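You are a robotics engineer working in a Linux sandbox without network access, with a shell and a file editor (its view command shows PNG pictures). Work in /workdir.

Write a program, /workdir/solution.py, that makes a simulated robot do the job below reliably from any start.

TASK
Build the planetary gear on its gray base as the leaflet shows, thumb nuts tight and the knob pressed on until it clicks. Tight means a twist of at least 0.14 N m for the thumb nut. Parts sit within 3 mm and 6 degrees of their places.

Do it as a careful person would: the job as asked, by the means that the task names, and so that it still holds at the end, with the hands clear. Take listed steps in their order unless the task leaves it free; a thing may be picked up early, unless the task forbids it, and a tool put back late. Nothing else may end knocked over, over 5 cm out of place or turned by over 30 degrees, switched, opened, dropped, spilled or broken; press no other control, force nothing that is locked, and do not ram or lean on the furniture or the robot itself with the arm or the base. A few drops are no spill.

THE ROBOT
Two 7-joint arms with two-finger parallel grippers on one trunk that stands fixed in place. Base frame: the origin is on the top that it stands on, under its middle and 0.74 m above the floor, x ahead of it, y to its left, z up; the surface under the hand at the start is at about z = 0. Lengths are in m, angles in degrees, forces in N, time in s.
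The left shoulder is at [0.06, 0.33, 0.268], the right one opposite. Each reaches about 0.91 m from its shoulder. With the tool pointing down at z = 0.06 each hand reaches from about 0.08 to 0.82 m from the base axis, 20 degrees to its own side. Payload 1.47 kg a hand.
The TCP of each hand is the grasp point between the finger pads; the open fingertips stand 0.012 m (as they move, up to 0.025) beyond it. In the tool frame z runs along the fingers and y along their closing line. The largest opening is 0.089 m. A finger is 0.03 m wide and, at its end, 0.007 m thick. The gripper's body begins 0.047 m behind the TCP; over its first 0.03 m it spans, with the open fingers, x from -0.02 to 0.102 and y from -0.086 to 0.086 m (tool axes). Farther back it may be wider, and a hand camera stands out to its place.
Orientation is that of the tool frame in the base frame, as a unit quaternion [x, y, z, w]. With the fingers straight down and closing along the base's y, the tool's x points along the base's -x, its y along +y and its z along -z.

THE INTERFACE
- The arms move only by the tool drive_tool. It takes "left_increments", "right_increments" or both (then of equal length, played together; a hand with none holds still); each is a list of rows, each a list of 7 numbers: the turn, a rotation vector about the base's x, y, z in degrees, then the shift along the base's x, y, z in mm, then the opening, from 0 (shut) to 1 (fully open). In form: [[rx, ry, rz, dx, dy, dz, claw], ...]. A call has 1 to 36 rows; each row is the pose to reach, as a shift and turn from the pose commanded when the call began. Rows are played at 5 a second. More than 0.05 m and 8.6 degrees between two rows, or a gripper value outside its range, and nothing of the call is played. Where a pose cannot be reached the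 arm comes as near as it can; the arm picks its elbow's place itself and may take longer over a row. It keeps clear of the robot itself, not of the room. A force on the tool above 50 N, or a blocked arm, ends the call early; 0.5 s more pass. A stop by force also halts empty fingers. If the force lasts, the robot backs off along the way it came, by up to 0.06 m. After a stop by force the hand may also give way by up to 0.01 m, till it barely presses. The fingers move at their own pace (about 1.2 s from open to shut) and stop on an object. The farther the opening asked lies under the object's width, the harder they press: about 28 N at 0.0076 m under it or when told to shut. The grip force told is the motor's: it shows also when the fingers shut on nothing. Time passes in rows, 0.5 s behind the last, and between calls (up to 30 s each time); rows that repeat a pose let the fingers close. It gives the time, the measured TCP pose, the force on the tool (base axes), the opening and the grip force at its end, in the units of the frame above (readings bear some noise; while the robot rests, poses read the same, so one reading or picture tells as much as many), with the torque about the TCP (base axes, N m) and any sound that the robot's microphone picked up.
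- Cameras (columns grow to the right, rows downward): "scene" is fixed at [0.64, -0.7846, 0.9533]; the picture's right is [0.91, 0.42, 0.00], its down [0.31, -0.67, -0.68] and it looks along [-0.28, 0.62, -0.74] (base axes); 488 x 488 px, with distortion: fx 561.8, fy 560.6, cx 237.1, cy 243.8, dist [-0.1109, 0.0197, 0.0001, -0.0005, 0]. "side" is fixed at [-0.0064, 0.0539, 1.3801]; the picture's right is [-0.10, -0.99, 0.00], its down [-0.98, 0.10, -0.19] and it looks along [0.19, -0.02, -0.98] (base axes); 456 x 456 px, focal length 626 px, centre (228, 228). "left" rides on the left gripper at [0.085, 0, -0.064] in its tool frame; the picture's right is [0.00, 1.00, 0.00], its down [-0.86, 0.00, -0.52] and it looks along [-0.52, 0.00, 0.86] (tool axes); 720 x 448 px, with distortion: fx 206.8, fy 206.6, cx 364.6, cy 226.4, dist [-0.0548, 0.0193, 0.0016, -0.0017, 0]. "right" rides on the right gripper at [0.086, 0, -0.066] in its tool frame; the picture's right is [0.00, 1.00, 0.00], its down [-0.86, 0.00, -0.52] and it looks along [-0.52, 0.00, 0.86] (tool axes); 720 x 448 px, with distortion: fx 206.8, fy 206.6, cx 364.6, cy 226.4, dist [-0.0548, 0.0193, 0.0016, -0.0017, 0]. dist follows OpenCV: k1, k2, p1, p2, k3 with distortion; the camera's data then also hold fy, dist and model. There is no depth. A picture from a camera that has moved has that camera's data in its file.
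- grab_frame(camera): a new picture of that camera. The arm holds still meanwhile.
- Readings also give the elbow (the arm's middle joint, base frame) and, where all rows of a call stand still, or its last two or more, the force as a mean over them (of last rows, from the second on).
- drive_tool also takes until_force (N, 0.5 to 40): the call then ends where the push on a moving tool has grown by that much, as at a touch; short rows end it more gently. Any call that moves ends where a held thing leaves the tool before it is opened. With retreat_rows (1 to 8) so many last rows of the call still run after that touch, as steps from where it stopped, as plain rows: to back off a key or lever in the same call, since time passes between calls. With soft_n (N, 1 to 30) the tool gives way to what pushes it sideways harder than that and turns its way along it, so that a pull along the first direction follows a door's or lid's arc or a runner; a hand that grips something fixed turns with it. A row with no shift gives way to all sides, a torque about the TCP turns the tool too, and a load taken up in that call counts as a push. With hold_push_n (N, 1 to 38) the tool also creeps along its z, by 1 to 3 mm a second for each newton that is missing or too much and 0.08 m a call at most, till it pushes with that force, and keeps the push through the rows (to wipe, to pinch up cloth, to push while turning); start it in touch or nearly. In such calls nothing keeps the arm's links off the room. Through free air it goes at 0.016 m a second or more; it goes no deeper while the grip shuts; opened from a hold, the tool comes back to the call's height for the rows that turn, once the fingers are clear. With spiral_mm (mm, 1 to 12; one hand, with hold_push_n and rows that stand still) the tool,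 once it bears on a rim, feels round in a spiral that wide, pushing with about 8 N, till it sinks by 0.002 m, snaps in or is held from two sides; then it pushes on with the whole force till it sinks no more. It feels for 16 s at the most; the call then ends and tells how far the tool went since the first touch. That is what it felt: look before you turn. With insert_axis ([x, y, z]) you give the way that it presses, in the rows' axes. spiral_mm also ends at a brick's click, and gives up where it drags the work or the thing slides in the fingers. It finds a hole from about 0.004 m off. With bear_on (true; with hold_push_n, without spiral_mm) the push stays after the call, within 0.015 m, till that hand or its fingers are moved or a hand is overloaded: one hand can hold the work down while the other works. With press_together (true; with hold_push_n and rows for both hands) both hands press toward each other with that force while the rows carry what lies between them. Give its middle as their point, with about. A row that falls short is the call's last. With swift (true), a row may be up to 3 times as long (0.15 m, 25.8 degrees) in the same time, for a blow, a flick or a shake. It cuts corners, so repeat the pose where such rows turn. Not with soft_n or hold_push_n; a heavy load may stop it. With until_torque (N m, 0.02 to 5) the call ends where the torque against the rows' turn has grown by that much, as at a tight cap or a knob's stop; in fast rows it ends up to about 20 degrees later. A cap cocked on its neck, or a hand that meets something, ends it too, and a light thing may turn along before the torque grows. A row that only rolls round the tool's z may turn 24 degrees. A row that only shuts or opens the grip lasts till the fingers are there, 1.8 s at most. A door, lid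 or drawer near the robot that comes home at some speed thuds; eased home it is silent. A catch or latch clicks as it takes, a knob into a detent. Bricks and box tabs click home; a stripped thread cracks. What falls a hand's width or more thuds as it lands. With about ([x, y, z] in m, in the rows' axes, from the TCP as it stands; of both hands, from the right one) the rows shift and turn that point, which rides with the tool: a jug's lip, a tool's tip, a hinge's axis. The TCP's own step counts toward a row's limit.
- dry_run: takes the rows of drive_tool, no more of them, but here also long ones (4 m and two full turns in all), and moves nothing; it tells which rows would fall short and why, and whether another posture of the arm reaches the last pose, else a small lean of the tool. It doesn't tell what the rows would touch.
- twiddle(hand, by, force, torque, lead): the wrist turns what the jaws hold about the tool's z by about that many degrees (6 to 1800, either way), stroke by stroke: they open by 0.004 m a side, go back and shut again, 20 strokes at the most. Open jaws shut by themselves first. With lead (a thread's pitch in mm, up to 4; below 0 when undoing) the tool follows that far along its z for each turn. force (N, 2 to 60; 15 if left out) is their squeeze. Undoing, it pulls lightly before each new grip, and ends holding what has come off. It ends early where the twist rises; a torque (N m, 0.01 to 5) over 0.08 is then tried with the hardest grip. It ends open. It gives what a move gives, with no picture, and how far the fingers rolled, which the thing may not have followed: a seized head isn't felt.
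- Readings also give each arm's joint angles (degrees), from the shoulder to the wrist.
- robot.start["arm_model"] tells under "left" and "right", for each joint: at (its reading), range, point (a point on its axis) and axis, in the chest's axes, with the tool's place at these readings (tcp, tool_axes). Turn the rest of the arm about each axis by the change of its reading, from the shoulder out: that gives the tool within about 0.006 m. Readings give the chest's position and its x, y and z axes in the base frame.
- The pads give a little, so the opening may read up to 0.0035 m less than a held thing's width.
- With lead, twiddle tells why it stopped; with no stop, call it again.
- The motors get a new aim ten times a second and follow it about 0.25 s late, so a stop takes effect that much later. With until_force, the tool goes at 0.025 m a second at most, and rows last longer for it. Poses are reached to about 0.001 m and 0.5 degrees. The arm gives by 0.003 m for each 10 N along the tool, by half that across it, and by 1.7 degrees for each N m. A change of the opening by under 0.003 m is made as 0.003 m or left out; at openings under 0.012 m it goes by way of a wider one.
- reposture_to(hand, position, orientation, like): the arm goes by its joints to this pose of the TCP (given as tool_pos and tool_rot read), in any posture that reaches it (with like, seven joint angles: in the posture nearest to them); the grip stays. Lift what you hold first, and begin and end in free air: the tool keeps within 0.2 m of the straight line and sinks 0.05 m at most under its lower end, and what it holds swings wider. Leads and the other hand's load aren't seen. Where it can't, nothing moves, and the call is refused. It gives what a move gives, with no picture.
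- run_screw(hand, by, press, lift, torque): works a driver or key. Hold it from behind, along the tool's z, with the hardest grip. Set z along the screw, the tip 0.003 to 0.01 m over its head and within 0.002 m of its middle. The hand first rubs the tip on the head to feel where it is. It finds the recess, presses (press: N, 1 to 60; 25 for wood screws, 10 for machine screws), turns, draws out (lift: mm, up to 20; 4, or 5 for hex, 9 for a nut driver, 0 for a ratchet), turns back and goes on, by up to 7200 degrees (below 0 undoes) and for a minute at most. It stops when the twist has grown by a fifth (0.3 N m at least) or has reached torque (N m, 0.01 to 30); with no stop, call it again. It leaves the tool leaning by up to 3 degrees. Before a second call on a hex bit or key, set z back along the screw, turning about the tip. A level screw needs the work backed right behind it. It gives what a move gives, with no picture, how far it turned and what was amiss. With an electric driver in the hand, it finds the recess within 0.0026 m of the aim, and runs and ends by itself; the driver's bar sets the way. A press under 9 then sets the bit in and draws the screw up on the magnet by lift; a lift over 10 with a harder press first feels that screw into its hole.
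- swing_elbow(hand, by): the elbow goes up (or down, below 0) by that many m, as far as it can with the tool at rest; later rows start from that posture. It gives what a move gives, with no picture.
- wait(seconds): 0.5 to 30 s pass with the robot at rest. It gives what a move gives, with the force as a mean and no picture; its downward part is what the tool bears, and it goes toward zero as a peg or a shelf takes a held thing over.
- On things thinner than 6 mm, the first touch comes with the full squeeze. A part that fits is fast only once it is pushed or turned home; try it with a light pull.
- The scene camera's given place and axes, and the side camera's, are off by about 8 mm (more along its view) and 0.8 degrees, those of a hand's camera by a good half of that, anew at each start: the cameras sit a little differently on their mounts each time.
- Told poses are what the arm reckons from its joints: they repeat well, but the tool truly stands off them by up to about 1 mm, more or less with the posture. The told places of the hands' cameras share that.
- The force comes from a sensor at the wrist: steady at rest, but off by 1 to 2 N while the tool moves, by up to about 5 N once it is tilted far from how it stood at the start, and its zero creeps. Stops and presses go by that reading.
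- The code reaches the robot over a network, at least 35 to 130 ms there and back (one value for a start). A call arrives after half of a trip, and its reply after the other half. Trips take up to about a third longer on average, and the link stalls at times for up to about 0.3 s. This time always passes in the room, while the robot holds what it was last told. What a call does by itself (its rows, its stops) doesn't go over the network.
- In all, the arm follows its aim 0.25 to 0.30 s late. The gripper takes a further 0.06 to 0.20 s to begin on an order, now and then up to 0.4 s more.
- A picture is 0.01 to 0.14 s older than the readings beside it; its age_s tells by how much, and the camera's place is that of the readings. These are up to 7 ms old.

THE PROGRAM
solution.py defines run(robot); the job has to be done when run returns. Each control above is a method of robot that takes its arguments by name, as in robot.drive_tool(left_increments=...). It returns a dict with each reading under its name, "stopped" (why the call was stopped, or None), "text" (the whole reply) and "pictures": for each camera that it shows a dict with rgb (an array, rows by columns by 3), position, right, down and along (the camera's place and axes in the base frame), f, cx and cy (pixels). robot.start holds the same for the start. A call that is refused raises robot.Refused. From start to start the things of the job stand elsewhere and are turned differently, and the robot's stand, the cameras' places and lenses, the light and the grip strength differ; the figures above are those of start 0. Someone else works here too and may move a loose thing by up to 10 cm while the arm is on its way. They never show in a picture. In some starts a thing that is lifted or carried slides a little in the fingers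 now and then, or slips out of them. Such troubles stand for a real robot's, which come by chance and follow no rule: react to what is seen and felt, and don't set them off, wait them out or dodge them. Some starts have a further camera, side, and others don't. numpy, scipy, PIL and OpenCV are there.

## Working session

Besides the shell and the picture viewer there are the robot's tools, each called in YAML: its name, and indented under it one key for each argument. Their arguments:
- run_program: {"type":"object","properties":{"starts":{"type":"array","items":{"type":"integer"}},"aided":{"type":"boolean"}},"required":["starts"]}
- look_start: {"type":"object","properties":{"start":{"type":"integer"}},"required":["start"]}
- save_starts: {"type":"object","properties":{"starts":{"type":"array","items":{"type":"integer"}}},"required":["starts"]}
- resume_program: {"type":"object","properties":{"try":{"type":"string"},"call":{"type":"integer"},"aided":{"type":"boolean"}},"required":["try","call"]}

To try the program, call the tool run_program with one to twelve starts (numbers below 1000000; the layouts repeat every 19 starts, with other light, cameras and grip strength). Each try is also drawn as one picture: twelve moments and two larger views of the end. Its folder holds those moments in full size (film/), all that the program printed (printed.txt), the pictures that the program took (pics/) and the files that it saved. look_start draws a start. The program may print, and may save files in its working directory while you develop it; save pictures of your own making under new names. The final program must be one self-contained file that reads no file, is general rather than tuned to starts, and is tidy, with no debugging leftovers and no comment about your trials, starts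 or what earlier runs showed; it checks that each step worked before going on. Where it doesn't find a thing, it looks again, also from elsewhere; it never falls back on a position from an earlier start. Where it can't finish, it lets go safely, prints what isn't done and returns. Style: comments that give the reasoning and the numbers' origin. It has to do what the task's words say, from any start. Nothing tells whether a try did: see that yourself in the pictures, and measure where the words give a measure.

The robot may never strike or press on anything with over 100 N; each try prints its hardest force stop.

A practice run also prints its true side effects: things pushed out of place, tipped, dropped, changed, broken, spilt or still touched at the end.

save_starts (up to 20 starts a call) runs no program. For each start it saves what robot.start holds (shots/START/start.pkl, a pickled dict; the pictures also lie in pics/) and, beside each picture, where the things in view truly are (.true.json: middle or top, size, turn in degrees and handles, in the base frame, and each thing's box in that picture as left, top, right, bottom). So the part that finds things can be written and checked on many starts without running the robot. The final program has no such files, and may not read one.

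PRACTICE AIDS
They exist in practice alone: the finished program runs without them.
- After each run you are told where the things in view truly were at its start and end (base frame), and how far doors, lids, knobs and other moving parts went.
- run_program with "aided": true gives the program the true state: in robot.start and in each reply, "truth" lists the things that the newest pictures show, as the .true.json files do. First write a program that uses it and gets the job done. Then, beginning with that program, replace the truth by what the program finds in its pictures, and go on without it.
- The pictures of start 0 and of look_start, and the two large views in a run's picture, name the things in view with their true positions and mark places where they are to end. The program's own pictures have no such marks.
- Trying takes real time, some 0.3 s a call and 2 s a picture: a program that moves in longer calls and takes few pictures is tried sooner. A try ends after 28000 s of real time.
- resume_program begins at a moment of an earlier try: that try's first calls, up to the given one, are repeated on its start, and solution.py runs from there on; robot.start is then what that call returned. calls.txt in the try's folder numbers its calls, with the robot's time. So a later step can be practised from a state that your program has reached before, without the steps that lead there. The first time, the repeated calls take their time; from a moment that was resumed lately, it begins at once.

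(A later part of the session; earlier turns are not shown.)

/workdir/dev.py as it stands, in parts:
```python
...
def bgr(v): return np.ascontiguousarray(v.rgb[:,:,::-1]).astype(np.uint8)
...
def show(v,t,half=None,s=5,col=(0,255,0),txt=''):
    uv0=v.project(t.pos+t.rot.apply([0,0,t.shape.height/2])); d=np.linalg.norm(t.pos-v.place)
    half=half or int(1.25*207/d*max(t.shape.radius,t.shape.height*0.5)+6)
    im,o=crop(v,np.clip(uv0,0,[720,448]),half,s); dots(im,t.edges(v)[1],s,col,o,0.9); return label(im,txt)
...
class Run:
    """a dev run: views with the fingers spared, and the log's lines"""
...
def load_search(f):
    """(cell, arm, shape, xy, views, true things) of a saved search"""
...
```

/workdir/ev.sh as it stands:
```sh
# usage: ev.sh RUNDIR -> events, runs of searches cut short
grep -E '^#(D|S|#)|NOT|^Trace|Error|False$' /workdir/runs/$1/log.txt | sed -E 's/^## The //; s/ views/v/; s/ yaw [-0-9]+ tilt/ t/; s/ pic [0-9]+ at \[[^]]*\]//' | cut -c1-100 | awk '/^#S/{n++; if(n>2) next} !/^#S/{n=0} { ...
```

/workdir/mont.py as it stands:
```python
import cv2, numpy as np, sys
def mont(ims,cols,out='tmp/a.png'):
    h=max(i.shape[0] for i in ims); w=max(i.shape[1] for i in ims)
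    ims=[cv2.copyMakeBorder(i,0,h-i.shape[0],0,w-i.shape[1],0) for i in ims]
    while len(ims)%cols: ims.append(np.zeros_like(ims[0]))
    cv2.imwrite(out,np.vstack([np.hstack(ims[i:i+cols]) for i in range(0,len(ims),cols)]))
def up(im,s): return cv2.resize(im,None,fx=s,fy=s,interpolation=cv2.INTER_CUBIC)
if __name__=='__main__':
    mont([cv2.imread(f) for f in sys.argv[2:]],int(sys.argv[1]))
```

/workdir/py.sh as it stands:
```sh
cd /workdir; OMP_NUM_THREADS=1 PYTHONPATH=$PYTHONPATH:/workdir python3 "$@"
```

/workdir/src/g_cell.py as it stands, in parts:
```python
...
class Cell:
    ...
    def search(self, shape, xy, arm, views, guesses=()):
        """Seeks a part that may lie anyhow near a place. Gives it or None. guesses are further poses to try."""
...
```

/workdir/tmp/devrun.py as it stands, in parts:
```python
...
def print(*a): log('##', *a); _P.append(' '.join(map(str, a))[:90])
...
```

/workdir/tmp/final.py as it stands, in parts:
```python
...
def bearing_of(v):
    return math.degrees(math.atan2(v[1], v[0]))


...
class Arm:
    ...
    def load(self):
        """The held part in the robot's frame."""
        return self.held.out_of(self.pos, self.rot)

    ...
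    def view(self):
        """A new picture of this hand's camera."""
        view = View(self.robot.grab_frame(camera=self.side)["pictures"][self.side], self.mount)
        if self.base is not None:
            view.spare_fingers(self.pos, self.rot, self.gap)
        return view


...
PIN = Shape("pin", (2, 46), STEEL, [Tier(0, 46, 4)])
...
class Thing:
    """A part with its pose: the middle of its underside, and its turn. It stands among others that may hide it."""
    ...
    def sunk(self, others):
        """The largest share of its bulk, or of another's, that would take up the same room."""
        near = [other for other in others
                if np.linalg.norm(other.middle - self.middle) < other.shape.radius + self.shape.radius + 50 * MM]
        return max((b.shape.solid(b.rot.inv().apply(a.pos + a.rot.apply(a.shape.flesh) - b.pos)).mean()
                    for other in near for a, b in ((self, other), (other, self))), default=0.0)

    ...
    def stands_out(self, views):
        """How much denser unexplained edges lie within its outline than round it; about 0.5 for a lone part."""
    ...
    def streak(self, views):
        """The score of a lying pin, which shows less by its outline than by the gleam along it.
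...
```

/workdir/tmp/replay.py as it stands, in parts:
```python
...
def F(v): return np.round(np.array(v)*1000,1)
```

```bash
cd /workdir; for n in 100 116 119 128; do echo == $n; sh ev.sh 054_start$n 40; done | cut -c1-110
```

```text
== 100
#D bearing leaflet [557.3 104.2 110.1]
bearing: it slipped out of the fingers.
#S bear 4v 1s [543.9 107.5 5.5] tilt 0 m0.67 TRUE [-0.9 0.5 0.5] t 180
#D pin leaflet [563.7 146.8 110.1]
pin: it slipped out of the fingers.
#S pin 4v 3s [506.3 243.1 23.0] tilt 0 m0.22 TRUE [-157.3 36.9 6.0] t 0
#S pin 4v 11s [294.0 358.4 23.0] tilt 0 m0.26 TRUE [4.0 -49.4 6.0] t 0
pin: it is no longer where it was seen.
#S pin 4v 3s [378.9 -47.3 3.7] tilt 91 m0.40 TRUE [31.1 88.3 0.3] t 90
pin: it is no longer where it was seen.
#S pin 4v 2s [379.0 -47.0 4.0] tilt 90 m0.41 TRUE [31.0 88.0 0.0] t 90
pin: it is no longer where it was seen.
#S pin 4v 3s [380.2 -47.1 4.0] tilt 90 m0.41 TRUE [29.8 88.1 0.0] t 90
pin: it is no longer where it was seen.
#S pin 4v 3s [378.7 -45.8 4.0] tilt 90 m0.33 TRUE [31.3 86.8 -0.0] t 90
pin: it is no longer where it was seen.
#S pin 4v 3s [379.8 -46.3 4.0] tilt 90 m0.37 TRUE [30.2 87.3 0.0] t 90
pin: it is no longer where it was seen.
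#S pin 4v 3s [371.9 -47.1 4.0] tilt 90 m0.23 TRUE [38.1 88.1 0.0] t 90
#S pin 4v 12s [300.0 251.2 40.6] tilt 4 m0.19 TRUE [49.0 28.8 -11.6] t 0
pin: it is no longer where it was seen.
#S pin 4v 3s [379.0 -47.0 4.0] tilt 90 m0.42 TRUE [31.0 88.0 0.0] t 90
## Stopped: the pin could not be built in. Not done: pin, bushing, bushing, bushing, planet gear, pl
== 116
#D bearing leaflet [556.8 398.5 110.0]
bearing: it slipped out of the fingers.
#S bear 4v 1s [557.0 411.4 5.5] tilt 0 m0.62 TRUE [-0.0 1.6 0.5] t 0
#D pin mast [115.6 60.7 140.4]
pin: it slipped out of the fingers.
#S pin 4v 3s [130.0 83.3 4.0] tilt 90 m0.98 TRUE [1.0 0.7 -0.0] t 90
#S pin 4v 2s [237.4 -38.3 4.0] tilt 90 m0.96 TRUE [1.6 1.3 0.0] t 90
#D bushing leaflet [568.2 424.0 109.8]
bushing: it slipped out of the fingers.
#S bush 4v 2s [560.0 447.8 8.3] tilt 104 m0.51 TRUE [0.0 1.2 -0.3] t 104
bushing: it had to be drawn out of a tight spot.
#S bush 4v 1s [560.8 448.2 8.2] tilt 104 m0.55 TRUE [0.2 0.8 -0.2] t 104
bushing: it had to be drawn out of a tight spot.
#S bush 4v 1s [556.5 452.3 8.2] tilt 104 m0.55 TRUE [-0.5 0.7 -0.2] t 104
bushing: it had to be drawn out of a tight spot.
#S bush 4v 2s [552.7 457.3 8.2] tilt 104 m0.59 TRUE [0.3 0.7 -0.2] t 104
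bushing: it had to be drawn out of a tight spot.
#S bush 4v 2s [549.6 462.1 8.2] tilt 104 m0.65 TRUE [-0.6 0.9 -0.2] t 104
#S bush 4v 2s [240.2 -73.9 8.3] tilt 104 m0.61 TRUE [-0.2 0.9 -0.3] t 104
#D bushing mast [120.5 -66.9 139.9]
bushing: it slipped out of the fingers.
#S bush 4v 1s [122.5 -63.9 10.0] tilt 0 m0.68 TRUE [-0.5 1.9 -0.0] t 0
planet gear: it is no longer where it was seen.
#S plan 4v 4s [297.2 -58.9 10.0] tilt 0 m0.66 TRUE [-0.2 1.9 0.0] t 0
#D planet gear leaflet [557.4 75.1 110.1]
planet gear: it slipped out of the fingers.
#S plan 4v 5s [549.0 101.8 14.0] tilt 143 m0.48 TRUE [-1.0 2.2 -0.0] t 136
planet gear: it had to be drawn out of a tight spot.
#S plan 4v 5s [549.5 102.1 14.5] tilt 138 m0.57 TRUE [-0.5 1.9 -0.5] t 136
planet gear: it had to be drawn out of a tight spot.
#S plan 4v 6s [556.7 96.4 14.0] tilt 143 m0.21 TRUE [-7.7 7.6 -0.0] t 136
#S plan 4v 17s [306.4 284.5 51.5] tilt 132 m0.12 TRUE [-9.4 24.5 -19.5] t 0
planet gear: it had to be drawn out of a tight spot.
#S plan 4v 5s [543.1 101.6 14.5] tilt 137 m0.55 TRUE [-0.1 1.4 -0.5] t 136
planet gear: it had to be drawn out of a tight spot.
#S plan 4v 5s [543.2 101.8 14.9] tilt 137 m0.56 TRUE [-0.2 1.2 -0.9] t 136
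planet gear: it had to be drawn out of a tight spot.
#S plan 4v 5s [538.3 100.8 14.3] tilt 137 m0.62 TRUE [-0.3 1.2 -0.3] t 136
planet gear: it had to be drawn out of a tight spot.
#S plan 4v 5s [538.4 100.9 14.4] tilt 137 m0.62 TRUE [-0.4 1.1 -0.4] t 136
== 119
#D bearing leaflet [544.8 474.9 110.4]
bearing: it slipped out of the fingers.
#S bear 4v 1s [546.8 475.6 5.5] tilt 0 m0.66 TRUE [-1.8 -0.6 0.5] t 0
#D pin leaflet [548.3 101.6 110.0]
pin: it slipped out of the fingers.
#S pin 4v 3s [468.0 153.2 4.0] tilt 90 m0.76 TRUE [-2.0 -1.2 0.0] t 90
pin: it is no longer where it was seen.
#S pin 4v 6s [472.4 151.3 4.0] tilt 90 m0.29 TRUE [-6.4 0.7 0.0] t 90
#S pin 4v 11s [296.0 359.1 23.0] tilt 0 m0.25 TRUE [2.0 -50.1 6.0] t 0
pin: it is no longer where it was seen.
#S pin 4v 3s [470.1 152.5 4.0] tilt 90 m0.69 TRUE [-4.1 -0.5 -0.0] t 90
#S pin 4v 2s [178.9 -46.8 4.0] tilt 90 m1.00 TRUE [-0.9 -1.2 0.0] t 90
#D bushing leaflet [545.7 191.1 110.1]
bushing: it slipped out of the fingers.
#S bush 4v 2s [547.0 191.7 10.0] tilt 0 m0.66 TRUE [-2.0 -0.7 -0.0] t 0
#D bushing leaflet [544.6 68.1 110.1]
bushing: it slipped out of the fingers.
#S bush 4v 2s [545.2 68.9 10.0] tilt 0 m0.70 TRUE [-1.2 -0.9 -0.0] t 0
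#D planet gear leaflet [545.9 394.8 109.9]
planet gear: it slipped out of the fingers.
#S plan 4v 5s [515.9 400.9 10.0] tilt 0 m0.66 TRUE [-0.9 -0.9 -0.0] t 0
#D sun gear leaflet [552.6 268.5 110.0]
sun gear: it slipped out of the fingers.
#S sun  4v 7s [555.5 269.3 32.0] tilt 0 m0.40 TRUE [-1.5 -1.3 -0.0] t 0
planetary gear is built.
== 128
#D bearing leaflet [534.3 214.7 110.2]
bearing: it slipped out of the fingers.
#S bear 4v 1s [513.9 213.3 5.5] tilt 0 m0.79 TRUE [-0.9 0.7 0.5] t 180
#D pin mast [52.7 119.4 139.9]
pin: it slipped out of the fingers.
#S pin 4v 3s [52.9 118.3 23.0] tilt 0 m0.63 TRUE [-0.9 -0.3 -0.0] t 0
#D bushing mast [54.5 112.9 139.8]
bushing: it slipped out of the fingers.
#S bush 4v 2s [55.4 113.3 10.0] tilt 0 m0.75 TRUE [-0.4 0.7 0.0] t 0
#D bushing mast [136.7 -2.1 140.0]
bushing: it slipped out of the fingers.
#S bush 4v 2s [138.4 -2.1 10.0] tilt 0 m0.76 TRUE [-0.4 0.1 -0.0] t 0
#D planet gear leaflet [535.1 437.8 109.9]
planet gear: it slipped out of the fingers.
#S plan 4v 4s [511.5 437.3 10.0] tilt 0 m0.68 TRUE [-1.5 0.7 0.0] t 0
#D sun gear mast [127.5 -43.0 140.0]
sun gear: it slipped out of the fingers.
#S sun  4v 6s [177.4 -80.1 13.2] tilt 107 m0.40 TRUE [-1.4 -0.9 -0.2] t 106
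planetary gear is built.
```

```bash
cd /workdir; grep -E '^#S' runs/054_start100/log.txt | cut -c1-120 | head -40; ls runs/054_start100/*.pkl | head -20 | tr '\n' ' '
```

```text
#S bear pic 37 at [558 104] 4 views 1s [543.9 107.5 5.5] tilt 0 m0.67 TRUE [-0.9 0.5 0.5] yaw 0 tilt 180
#S pin pic 74 at [564 147] 4 views 3s [506.3 243.1 23.0] tilt 0 m0.22 TRUE [-157.3 36.9 6.0] yaw 0 tilt 0
#S pin pic 96 at [316 279] 4 views 11s [294.0 358.4 23.0] tilt 0 m0.26 TRUE [4.0 -49.4 6.0] yaw 0 tilt 0
#S pin pic 100 at [294 358] 4 views 9s [298.8 250.2 41.3] tilt 3 m0.14 TRUE [50.2 29.8 -12.3] yaw 0 tilt 0
#S pin pic 104 at [500 -131] 4 views 3s [454.6 -198.6 23.0] tilt 0 m0.11 TRUE [-44.6 239.6 -19.0] yaw 0 tilt 90
#S pin pic 108 at [630 -71] 4 views 2s [657.8 68.3 4.0] tilt 90 m0.15 TRUE [-247.8 -27.3 0.0] yaw 0 tilt 90
#S pin pic 112 at [185 -131] 4 views 3s [233.6 -189.0 23.0] tilt 0 m0.17 TRUE [176.4 230.0 -19.0] yaw 0 tilt 90
#S pin pic 116 at [345 -131] 4 views 3s [377.0 -47.4 4.0] tilt 90 m0.46 TRUE [33.0 88.4 0.0] yaw 0 tilt 90
#S pin pic 121 at [377 -47] 4 views 3s [378.9 -47.3 3.7] tilt 91 m0.40 TRUE [31.1 88.3 0.3] yaw 0 tilt 90
#S pin pic 126 at [379 -47] 4 views 2s [379.0 -47.0 4.0] tilt 90 m0.41 TRUE [31.0 88.0 0.0] yaw 0 tilt 90
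#S pin pic 131 at [379 -47] 4 views 3s [380.2 -47.1 4.0] tilt 90 m0.41 TRUE [29.8 88.1 0.0] yaw 0 tilt 90
#S pin pic 136 at [380 -47] 4 views 3s [378.7 -45.8 4.0] tilt 90 m0.33 TRUE [31.3 86.8 -0.0] yaw 0 tilt 90
#S pin pic 141 at [379 -46] 4 views 3s [379.8 -46.3 4.0] tilt 90 m0.37 TRUE [30.2 87.3 0.0] yaw 0 tilt 90
#S pin pic 146 at [380 -46] 4 views 3s [371.9 -47.1 4.0] tilt 90 m0.23 TRUE [38.1 88.1 0.0] yaw 0 tilt 90
#S pin pic 163 at [316 279] 4 views 12s [300.0 251.2 40.6] tilt 4 m0.19 TRUE [49.0 28.8 -11.6] yaw 0 tilt 0
#S pin pic 167 at [500 -131] 4 views 3s [547.2 -262.7 4.0] tilt 90 m0.14 TRUE [-137.2 303.7 0.0] yaw 0 tilt 90
#S pin pic 171 at [630 -71] 4 views 2s [646.2 67.5 4.0] tilt 90 m0.04 TRUE [-236.2 -26.5 0.0] yaw 0 tilt 90
#S pin pic 175 at [185 -131] 4 views 3s [281.9 -198.9 23.0] tilt 0 m-0.02 TRUE [128.1 239.9 -19.0] yaw 0 tilt 90
#S pin pic 179 at [345 -131] 4 views 4s [376.5 -47.4 4.0] tilt 90 m0.41 TRUE [33.5 88.4 0.0] yaw 0 tilt 90
#S pin pic 184 at [376 -47] 4 views 3s [379.0 -47.0 4.0] tilt 90 m0.42 TRUE [31.0 88.0 0.0] yaw 0 tilt 90
runs/054_start100/cal.pkl runs/054_start100/search037.pkl runs/054_start100/search074.pkl runs/054_start100/search096.pkl runs/054_start100/search100.pkl runs/054_start100/search104.pkl runs/054_start100/search108.pkl runs/054_start100/search112.pkl runs/054_start100/search116.pkl runs/054_start100/search121.pkl runs/054_start100/search126.pkl runs/054_start100/search131.pkl runs/054_start100/search136.pkl runs/054_start100/search141.pkl runs/054_start100/search146.pkl runs/054_start100/search163.pkl runs/054_start100/search167.pkl runs/054_start100/search171.pkl runs/054_start100/search175.pkl runs/054_start100/search179.pkl 
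```

```bash
cd /workdir; cat > tmp/t56.py <<'E'
from replay import *
r=Run('runs/054_start100')
mont([bgr(r.view(n)) for n in (71,72,118,119,120,121)],2)
E
sh py.sh tmp/t56.py
```

```text
(no output)
```

View /workdir/tmp/a.png

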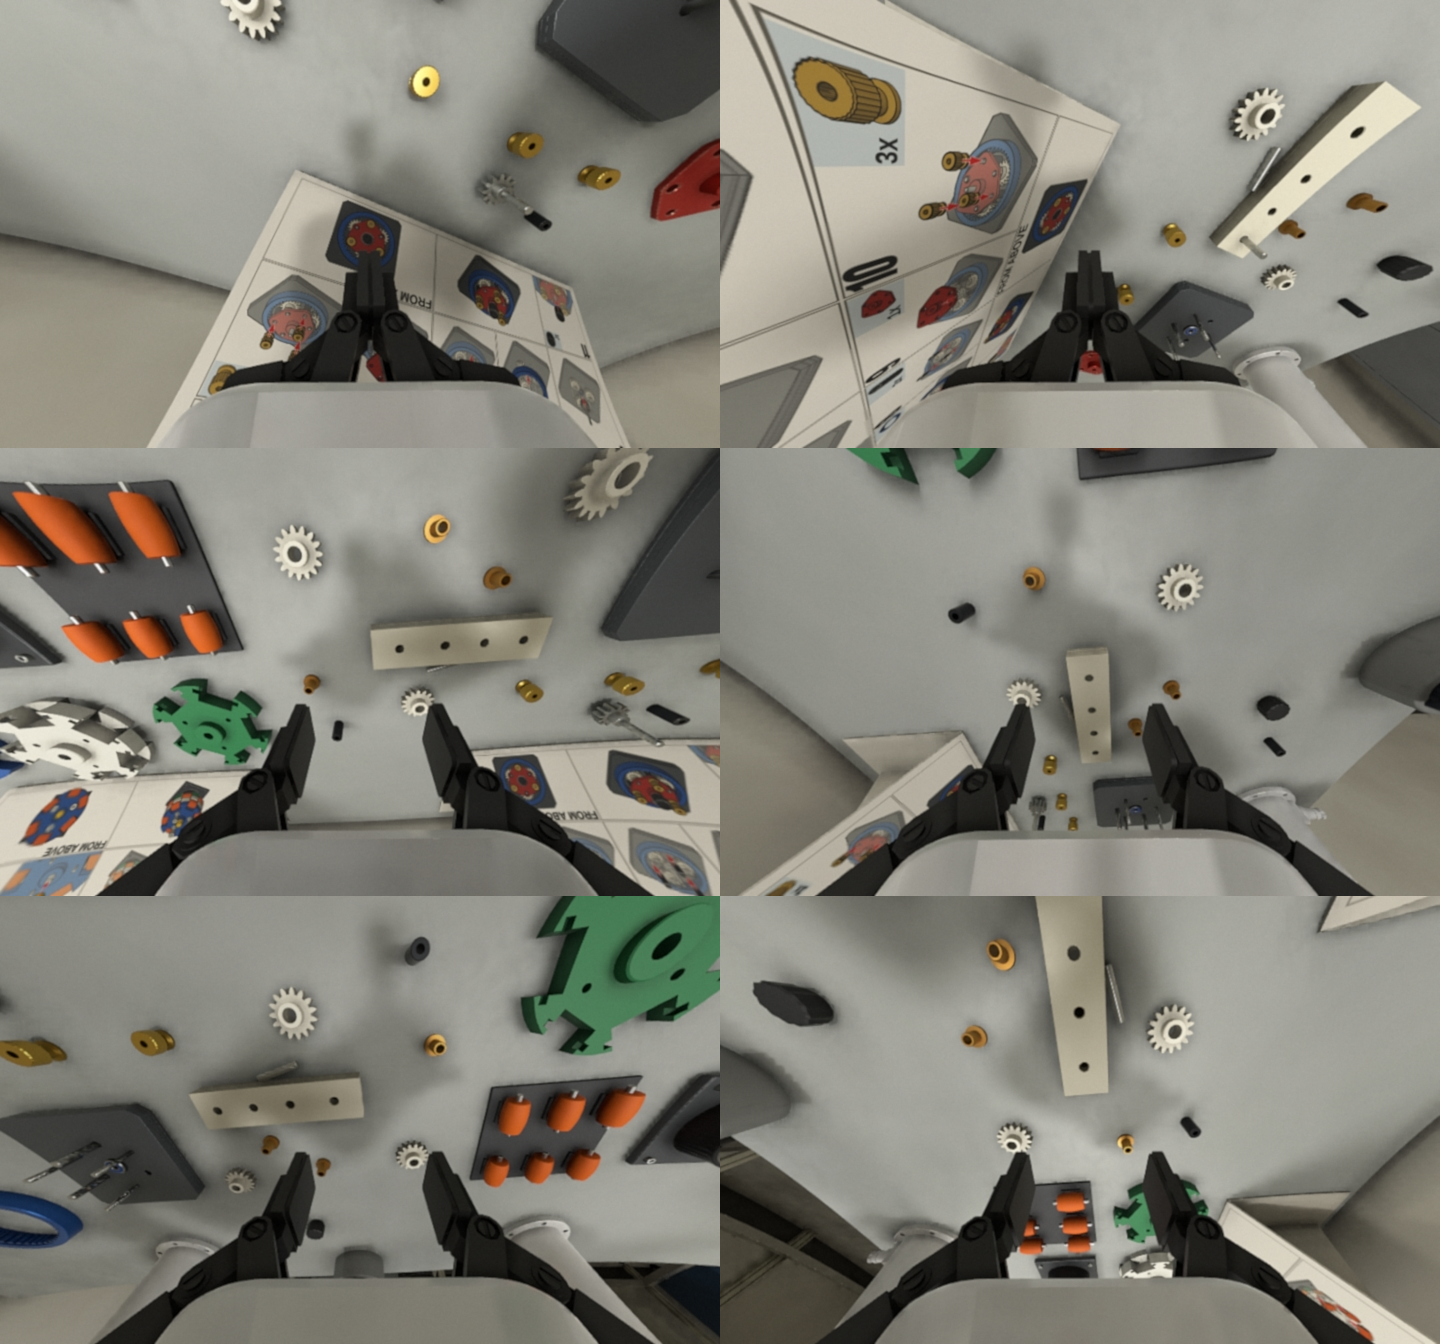

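```bash
cd /workdir; cat > tmp/t57.py <<'E'
from replay import *
import builtins
for n in (121,126,116):
    c,arm,sh,xy,V,T=load_search('runs/054_start100/search%03d.pkl'%n)
    _s=settled; L=[]
    def settled2(r,v,k): t=_s(r,v,k); L.append(t); return t
    import dev; dev.settled=settled2
    t=c.search(sh,xy,arm,V); dev.settled=_s
    print(n,'best',F(t.middle),t.merit)
    for t in sorted(L,key=lambda t:-t.merit)[:5]: print('   ',F(t.middle),round(t.tilt),round(bearing_of(t.axis)),round(t.merit,2),'streak',round(t.streak(V),2),[round(t.streak([v]),2) for v in V],'out',round(t.stands_out(V),2))
    best=None
    for h in range(60,120,3):
        for dx in range(-3,4):
            r=Rotation.from_euler('ZY',[h,90],degrees=True); t=Thing(PIN,np.array([.410+dx/1000,.041,.004])-r.apply([0,0,.023]),r); m=t.streak(V)
            if best is None or m>best[0]: best=m,h,dx,t
    print('  true',best[:3],[round(best[3].streak([v]),2) for v in V],best[3].stands_out(V),best[3].sunk(c.things))
E
sh py.sh tmp/t57.py; ls runs/*/search*.pkl | wc -l; grep -l 'load_search' tmp/*.py | tr '\n' ' '; cat tmp/t38.py | head -30
```

```text
121 best [378.9 -47.3   3.7] 0.395104501377152
    [378.9 -47.3   3.7] 91 1 0.4 streak 0.41 [0.2, 0.55, 0.3, 0.57] out 0.06
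    [375.1 -47.4   4. ] 90 0 0.34 streak 0.35 [0.0, 0.53, 0.46, 0.42] out 0.06
    [354.   82.3  23. ] 0 0 0.1 streak -0.32 [-0.24, -0.56, -0.03, -0.43] out 0.1
    [353.9  90.5  23. ] 0 0 0.1 streak -0.43 [-0.16, -0.68, -0.42, -0.46] out 0.1
    [353.1  65.4  23. ] 0 0 0.08 streak -0.31 [-0.52, -0.51, -0.03, -0.19] out 0.02
  true (0.2018288076262026, 117, -2) [0.09, 0.23, -0.02, 0.51] 0.30938822909123836 0.21458333333333332
126 best [379. -47.   4.] 0.41381226503857454
    [379. -47.   4.] 90 0 0.41 streak 0.41 [0.25, 0.58, 0.24, 0.58] out 0.11
    [379.3 -46.9   4. ] 90 180 0.41 streak 0.41 [0.28, 0.58, 0.21, 0.58] out 0.1
    [379.9 -46.9   4. ] 90 180 0.41 streak 0.41 [0.31, 0.59, 0.16, 0.58] out 0.1
    [384.8 -47.    4. ] 90 180 0.25 streak 0.26 [0.41, 0.41, -0.14, 0.34] out 0.08
    [405.1  78.5  16.6] 2 -174 0.15 streak -0.44 [-0.2, -0.51, -0.51, -0.53] out 0.21
  true (0.1991992623688738, 114, -2) [0.06, 0.26, -0.12, 0.6] 0.3269117383469967 0.16666666666666666
116 best [377.  -47.4   4. ] 0.4692778625684771
    [377.  -47.4   4. ] 90 0 0.47 streak 0.43 [0.56, 0.0, 0.58, 0.16] out 0.23
    [377.2 -47.4   4. ] 90 0 0.47 streak 0.43 [0.56, 0.0, 0.57, 0.15] out 0.23
    [384.1 -47.3   4. ] 90 0 0.43 streak 0.39 [0.39, 0.0, 0.53, 0.24] out 0.23
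    [384.2 -47.3   4. ] 90 -180 0.43 streak 0.38 [0.39, 0.0, 0.52, 0.24] out 0.24
    [379.8 -46.3   4. ] 90 -173 0.35 streak 0.46 [0.56, 0.0, 0.43, 0.4] out 0.26
  true (0.15992093021238127, 114, -1) [0.16, 0.0, 0.16, 0.0] 0.2530739330140401 0.125
753
tmp/t23.py tmp/t24.py tmp/t25.py tmp/t26.py tmp/t27.py tmp/t30.py tmp/t31.py tmp/t34.py tmp/t36.py tmp/t39.py tmp/t41.py tmp/t45.py tmp/t57.py import os,sys; os.chdir('/workdir'); sys.path.insert(0,'.')
from dev import *
for D in sorted(glob.glob('runs/03[346]_*')):
    r=Run(D); base=r.cal['left'][1]
    n0=int([re.search(r'pic#(\d+)',l)[1] for l in r.L[:[i for i,l in enumerate(r.L) if l.startswith('#B start')][0]] if 'pic#' in l][-1])
    V=[r.view(n) for n in range(max(1,n0-27),n0-11)]
    V=[v for v in V if v.side=='right']
    for v in V: v.clear[FINGER_ROW:]=0
    ahead,slant,left=np.meshgrid(np.arange(0.18,0.34,0.001),np.arange(-0.1,0.1,0.01),np.linspace(-0.17,0.17,30),indexing='ij')
    P=at(base[:2]+np.stack([ahead+slant*left,left],-1),0.0)
    tot=cnt=0
    for v in V:
        uv,nn=v.normals(P,Y); ok=v.shows(uv)
        tot=tot+(v.agreement(uv,nn)*ok).sum(2); cnt=cnt+ok.sum(2)
    S=tot/(cnt+10); i=np.unravel_index(S.argmax(),S.shape)
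    prof=S.max(1); j=np.argmax(prof>0.8*prof.max())
    print(D[-7:],len(V),'foot %.3f slant %.1f score %.2f n %d; first %.3f'%(ahead[i][0],np.degrees(slant[i][0]),S[i],cnt[i],ahead[j,0,0]))
```

```bash
cd /workdir; cat tmp/t41.py; cat > tmp/t58.py <<'E'
import os,sys; os.chdir('/workdir'); sys.path.insert(0,'.')
from dev import *
import collections
C=collections.Counter()
for f in sorted(glob.glob('runs/*/search*.pkl')):
    d=pickle.load(open(f,'rb'))
    if d['shape']!='pin' or not d['truth']: continue
    T=[t for t in d['truth'] if t['name']=='planet pin' and t['tilt']>45 and t['tilt']<135]
    near=[t for t in T if np.linalg.norm(np.array(t['centre'][:2])-d['xy'])<0.13]
    C[f[5:8], bool(near)]+=1
print(sorted(C.items())); print(T[:1] or d['truth'][0])
E
sh py.sh tmp/t58.py
```

```text
import os,sys; os.chdir('/workdir'); sys.path.insert(0,'.')
from dev import *
ims=[]
for a in ['037_start82/search125','037_start97/search185','037_start85/search097','037_start85/search209','036_start66/search135','036_start66/search153','037_start97/search154']:
    c,arm,sh,xy,V,T=load_search('runs/%s.pkl'%a); t0=time.time()
    known=c.things+c.built(arm)
    F=by_colour(sh,V,lambda p:(np.linalg.norm(p[:,:2]-xy,axis=1)<0.2)&(c.short_of_leaflets(p)[0]>0))
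    o='%s %.1fs true t%d '%(a[-17:],time.time()-t0,T[0]['tilt']); G=[]
    for t in F:
        t.among=known; g=t.moved().fit(V,ANYHOW,(6,4,3,2,1.5,1.2)); G.append(g)
        o+='|e%.0f t%.0f m%.2f '%(np.linalg.norm(g.middle-T[0]['centre'])*1e3,g.tilt,g.merit)
    print(o)
    g=max(G,key=lambda g:g.merit)
    ims+=[cv2.resize(show(v,g,half=110,s=2),(300,300),interpolation=cv2.INTER_AREA) for v in V[:1]]
cv2.imwrite('tmp/a.png',np.vstack([np.hstack(ims[:4]),np.hstack(ims[3:7])]))
[(('032', False), 1), (('033', False), 4), (('033', True), 3), (('034', False), 4), (('037', False), 1), (('045', False), 4), (('045', True), 15), (('054', False), 18), (('054', True), 13)]
{'name': 'ball bearing', 'centre': [0.315, 0.18, 0.017], 'size': [0.022, 0.022, 0.011], 'yaw': -166.0, 'tilt': 180, 'foot_top_z': [0.011, 0.022]}
```

```bash
cd /workdir; cat > tmp/t59.py <<'E'
from replay import *
import dev
ims=[]
for n in (121,126,116):
    c,arm,sh,xy,V,T=load_search('runs/054_start100/search%03d.pkl'%n)
    L=[]; _t=dev.triangulate
    def tri(t,s,v): t=_t(t,s,v); L.append(t); return t
    dev.triangulate=tri; c.search(sh,xy,arm,V); dev.triangulate=_t
    L.sort(key=lambda t:-t.merit)
    near=[(k,F(t.middle),round(t.tilt),round(bearing_of(t.axis)),round(t.merit,2)) for k,t in enumerate(L) if np.linalg.norm(t.middle-[.41,.041,.004])<0.008]
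    print(n,len(L),[round(t.merit,2) for t in L[:20:3]],near[:4])
    if n==121:
        t=[t for t in L if np.linalg.norm(t.middle-[.41,.041,.004])<0.008][0]
        ims+=[cv2.resize(show(v,t,half=40,s=4),(320,320)) for v in V]+[cv2.resize(show(v,L[0],half=40,s=4),(320,320)) for v in V]
mont(ims,4)
E
sh py.sh tmp/t59.py
```

```text
121 389 [0.3, 0.2, np.float64(0.18), np.float64(0.16), np.float64(0.15), np.float64(0.14), np.float64(0.14)] [(26, array([408.9,  36. ,   4. ]), 90, -67, 0.12), (76, array([416.1,  44.5,   4. ]), 90, -90, -0.03), (77, array([415.8,  41.7,   4. ]), 90, -90, -0.04), (78, array([402.4,  40.6,   4. ]), 90, -67, -0.04)]
126 368 [0.41, 0.2, 0.17, np.float64(0.17), np.float64(0.16), np.float64(0.16), np.float64(0.15)] [(19, array([409.5,  35.5,   4. ]), 90, -67, 0.14), (41, array([408.2,  44.5,   4. ]), 90, -67, 0.08), (69, array([416.3,  43.5,   4. ]), 90, 90, 0.0), (73, array([403.2,  44.5,   4. ]), 90, -75, -0.03)]
116 803 [0.45, 0.4, 0.39, 0.33, 0.3, 0.26, np.float64(0.21)] []
```

View /workdir/tmp/a.png

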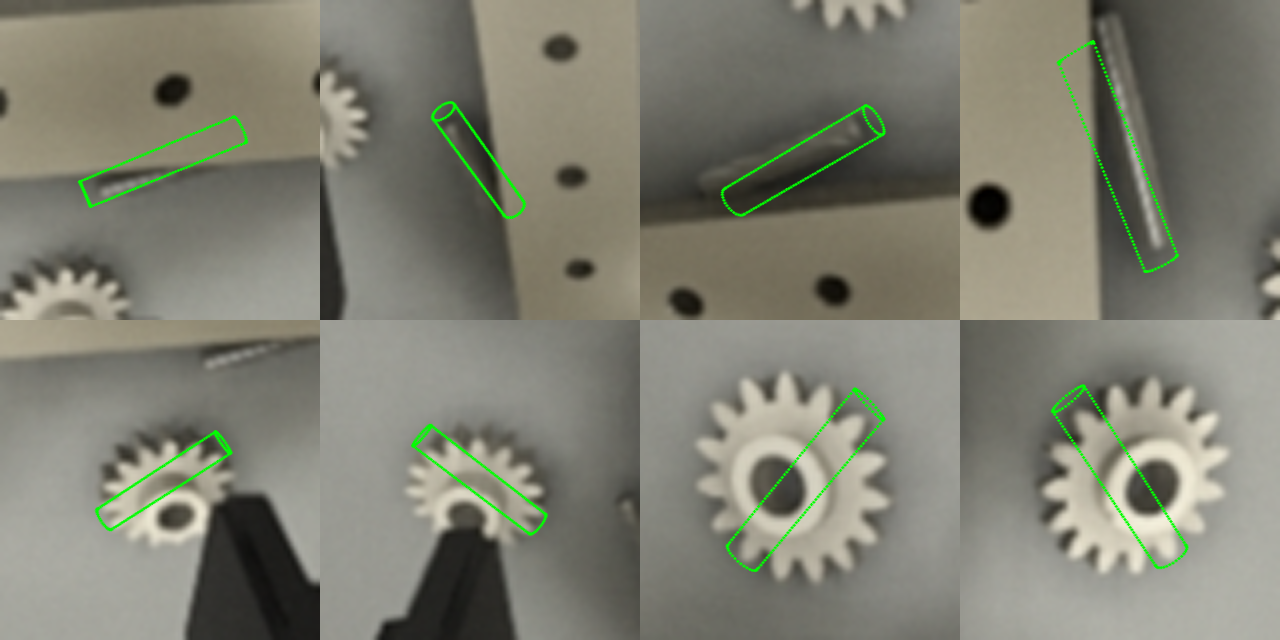

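```bash
cd /workdir; ls; wc -l src/*.py; ls runs | tail -5; cat mk.sh py.sh
```

```text
__pycache__
cam.py
dev.py
devtail.py
ev.sh
fitbase0.py
kin0.py
lg.sh
lib0.py
log.txt
mk.sh
mont.py
pics
py.sh
runs
seg.sh
sg.sh
shots
show.sh
solution.py
src
start0
sub.py
tmp
topview.py
    65 src/a_head.py
   182 src/b_arm.py
   133 src/c_view.py
   119 src/d_base.py
   471 src/e_shape.py
   279 src/g_cell.py
   353 src/h_job.py
   347 src/i_build.py
  1949 total
053_start128
054_start100
054_start116
054_start119
054_start128
# usage: mk.sh extra.py  -> solution.py = program + dev tail + extra
cd /workdir; cat src/*.py devtail.py "$@" > solution.py; python3 -m py_compile solution.py
cd /workdir; OMP_NUM_THREADS=1 PYTHONPATH=$PYTHONPATH:/workdir python3 "$@"
```

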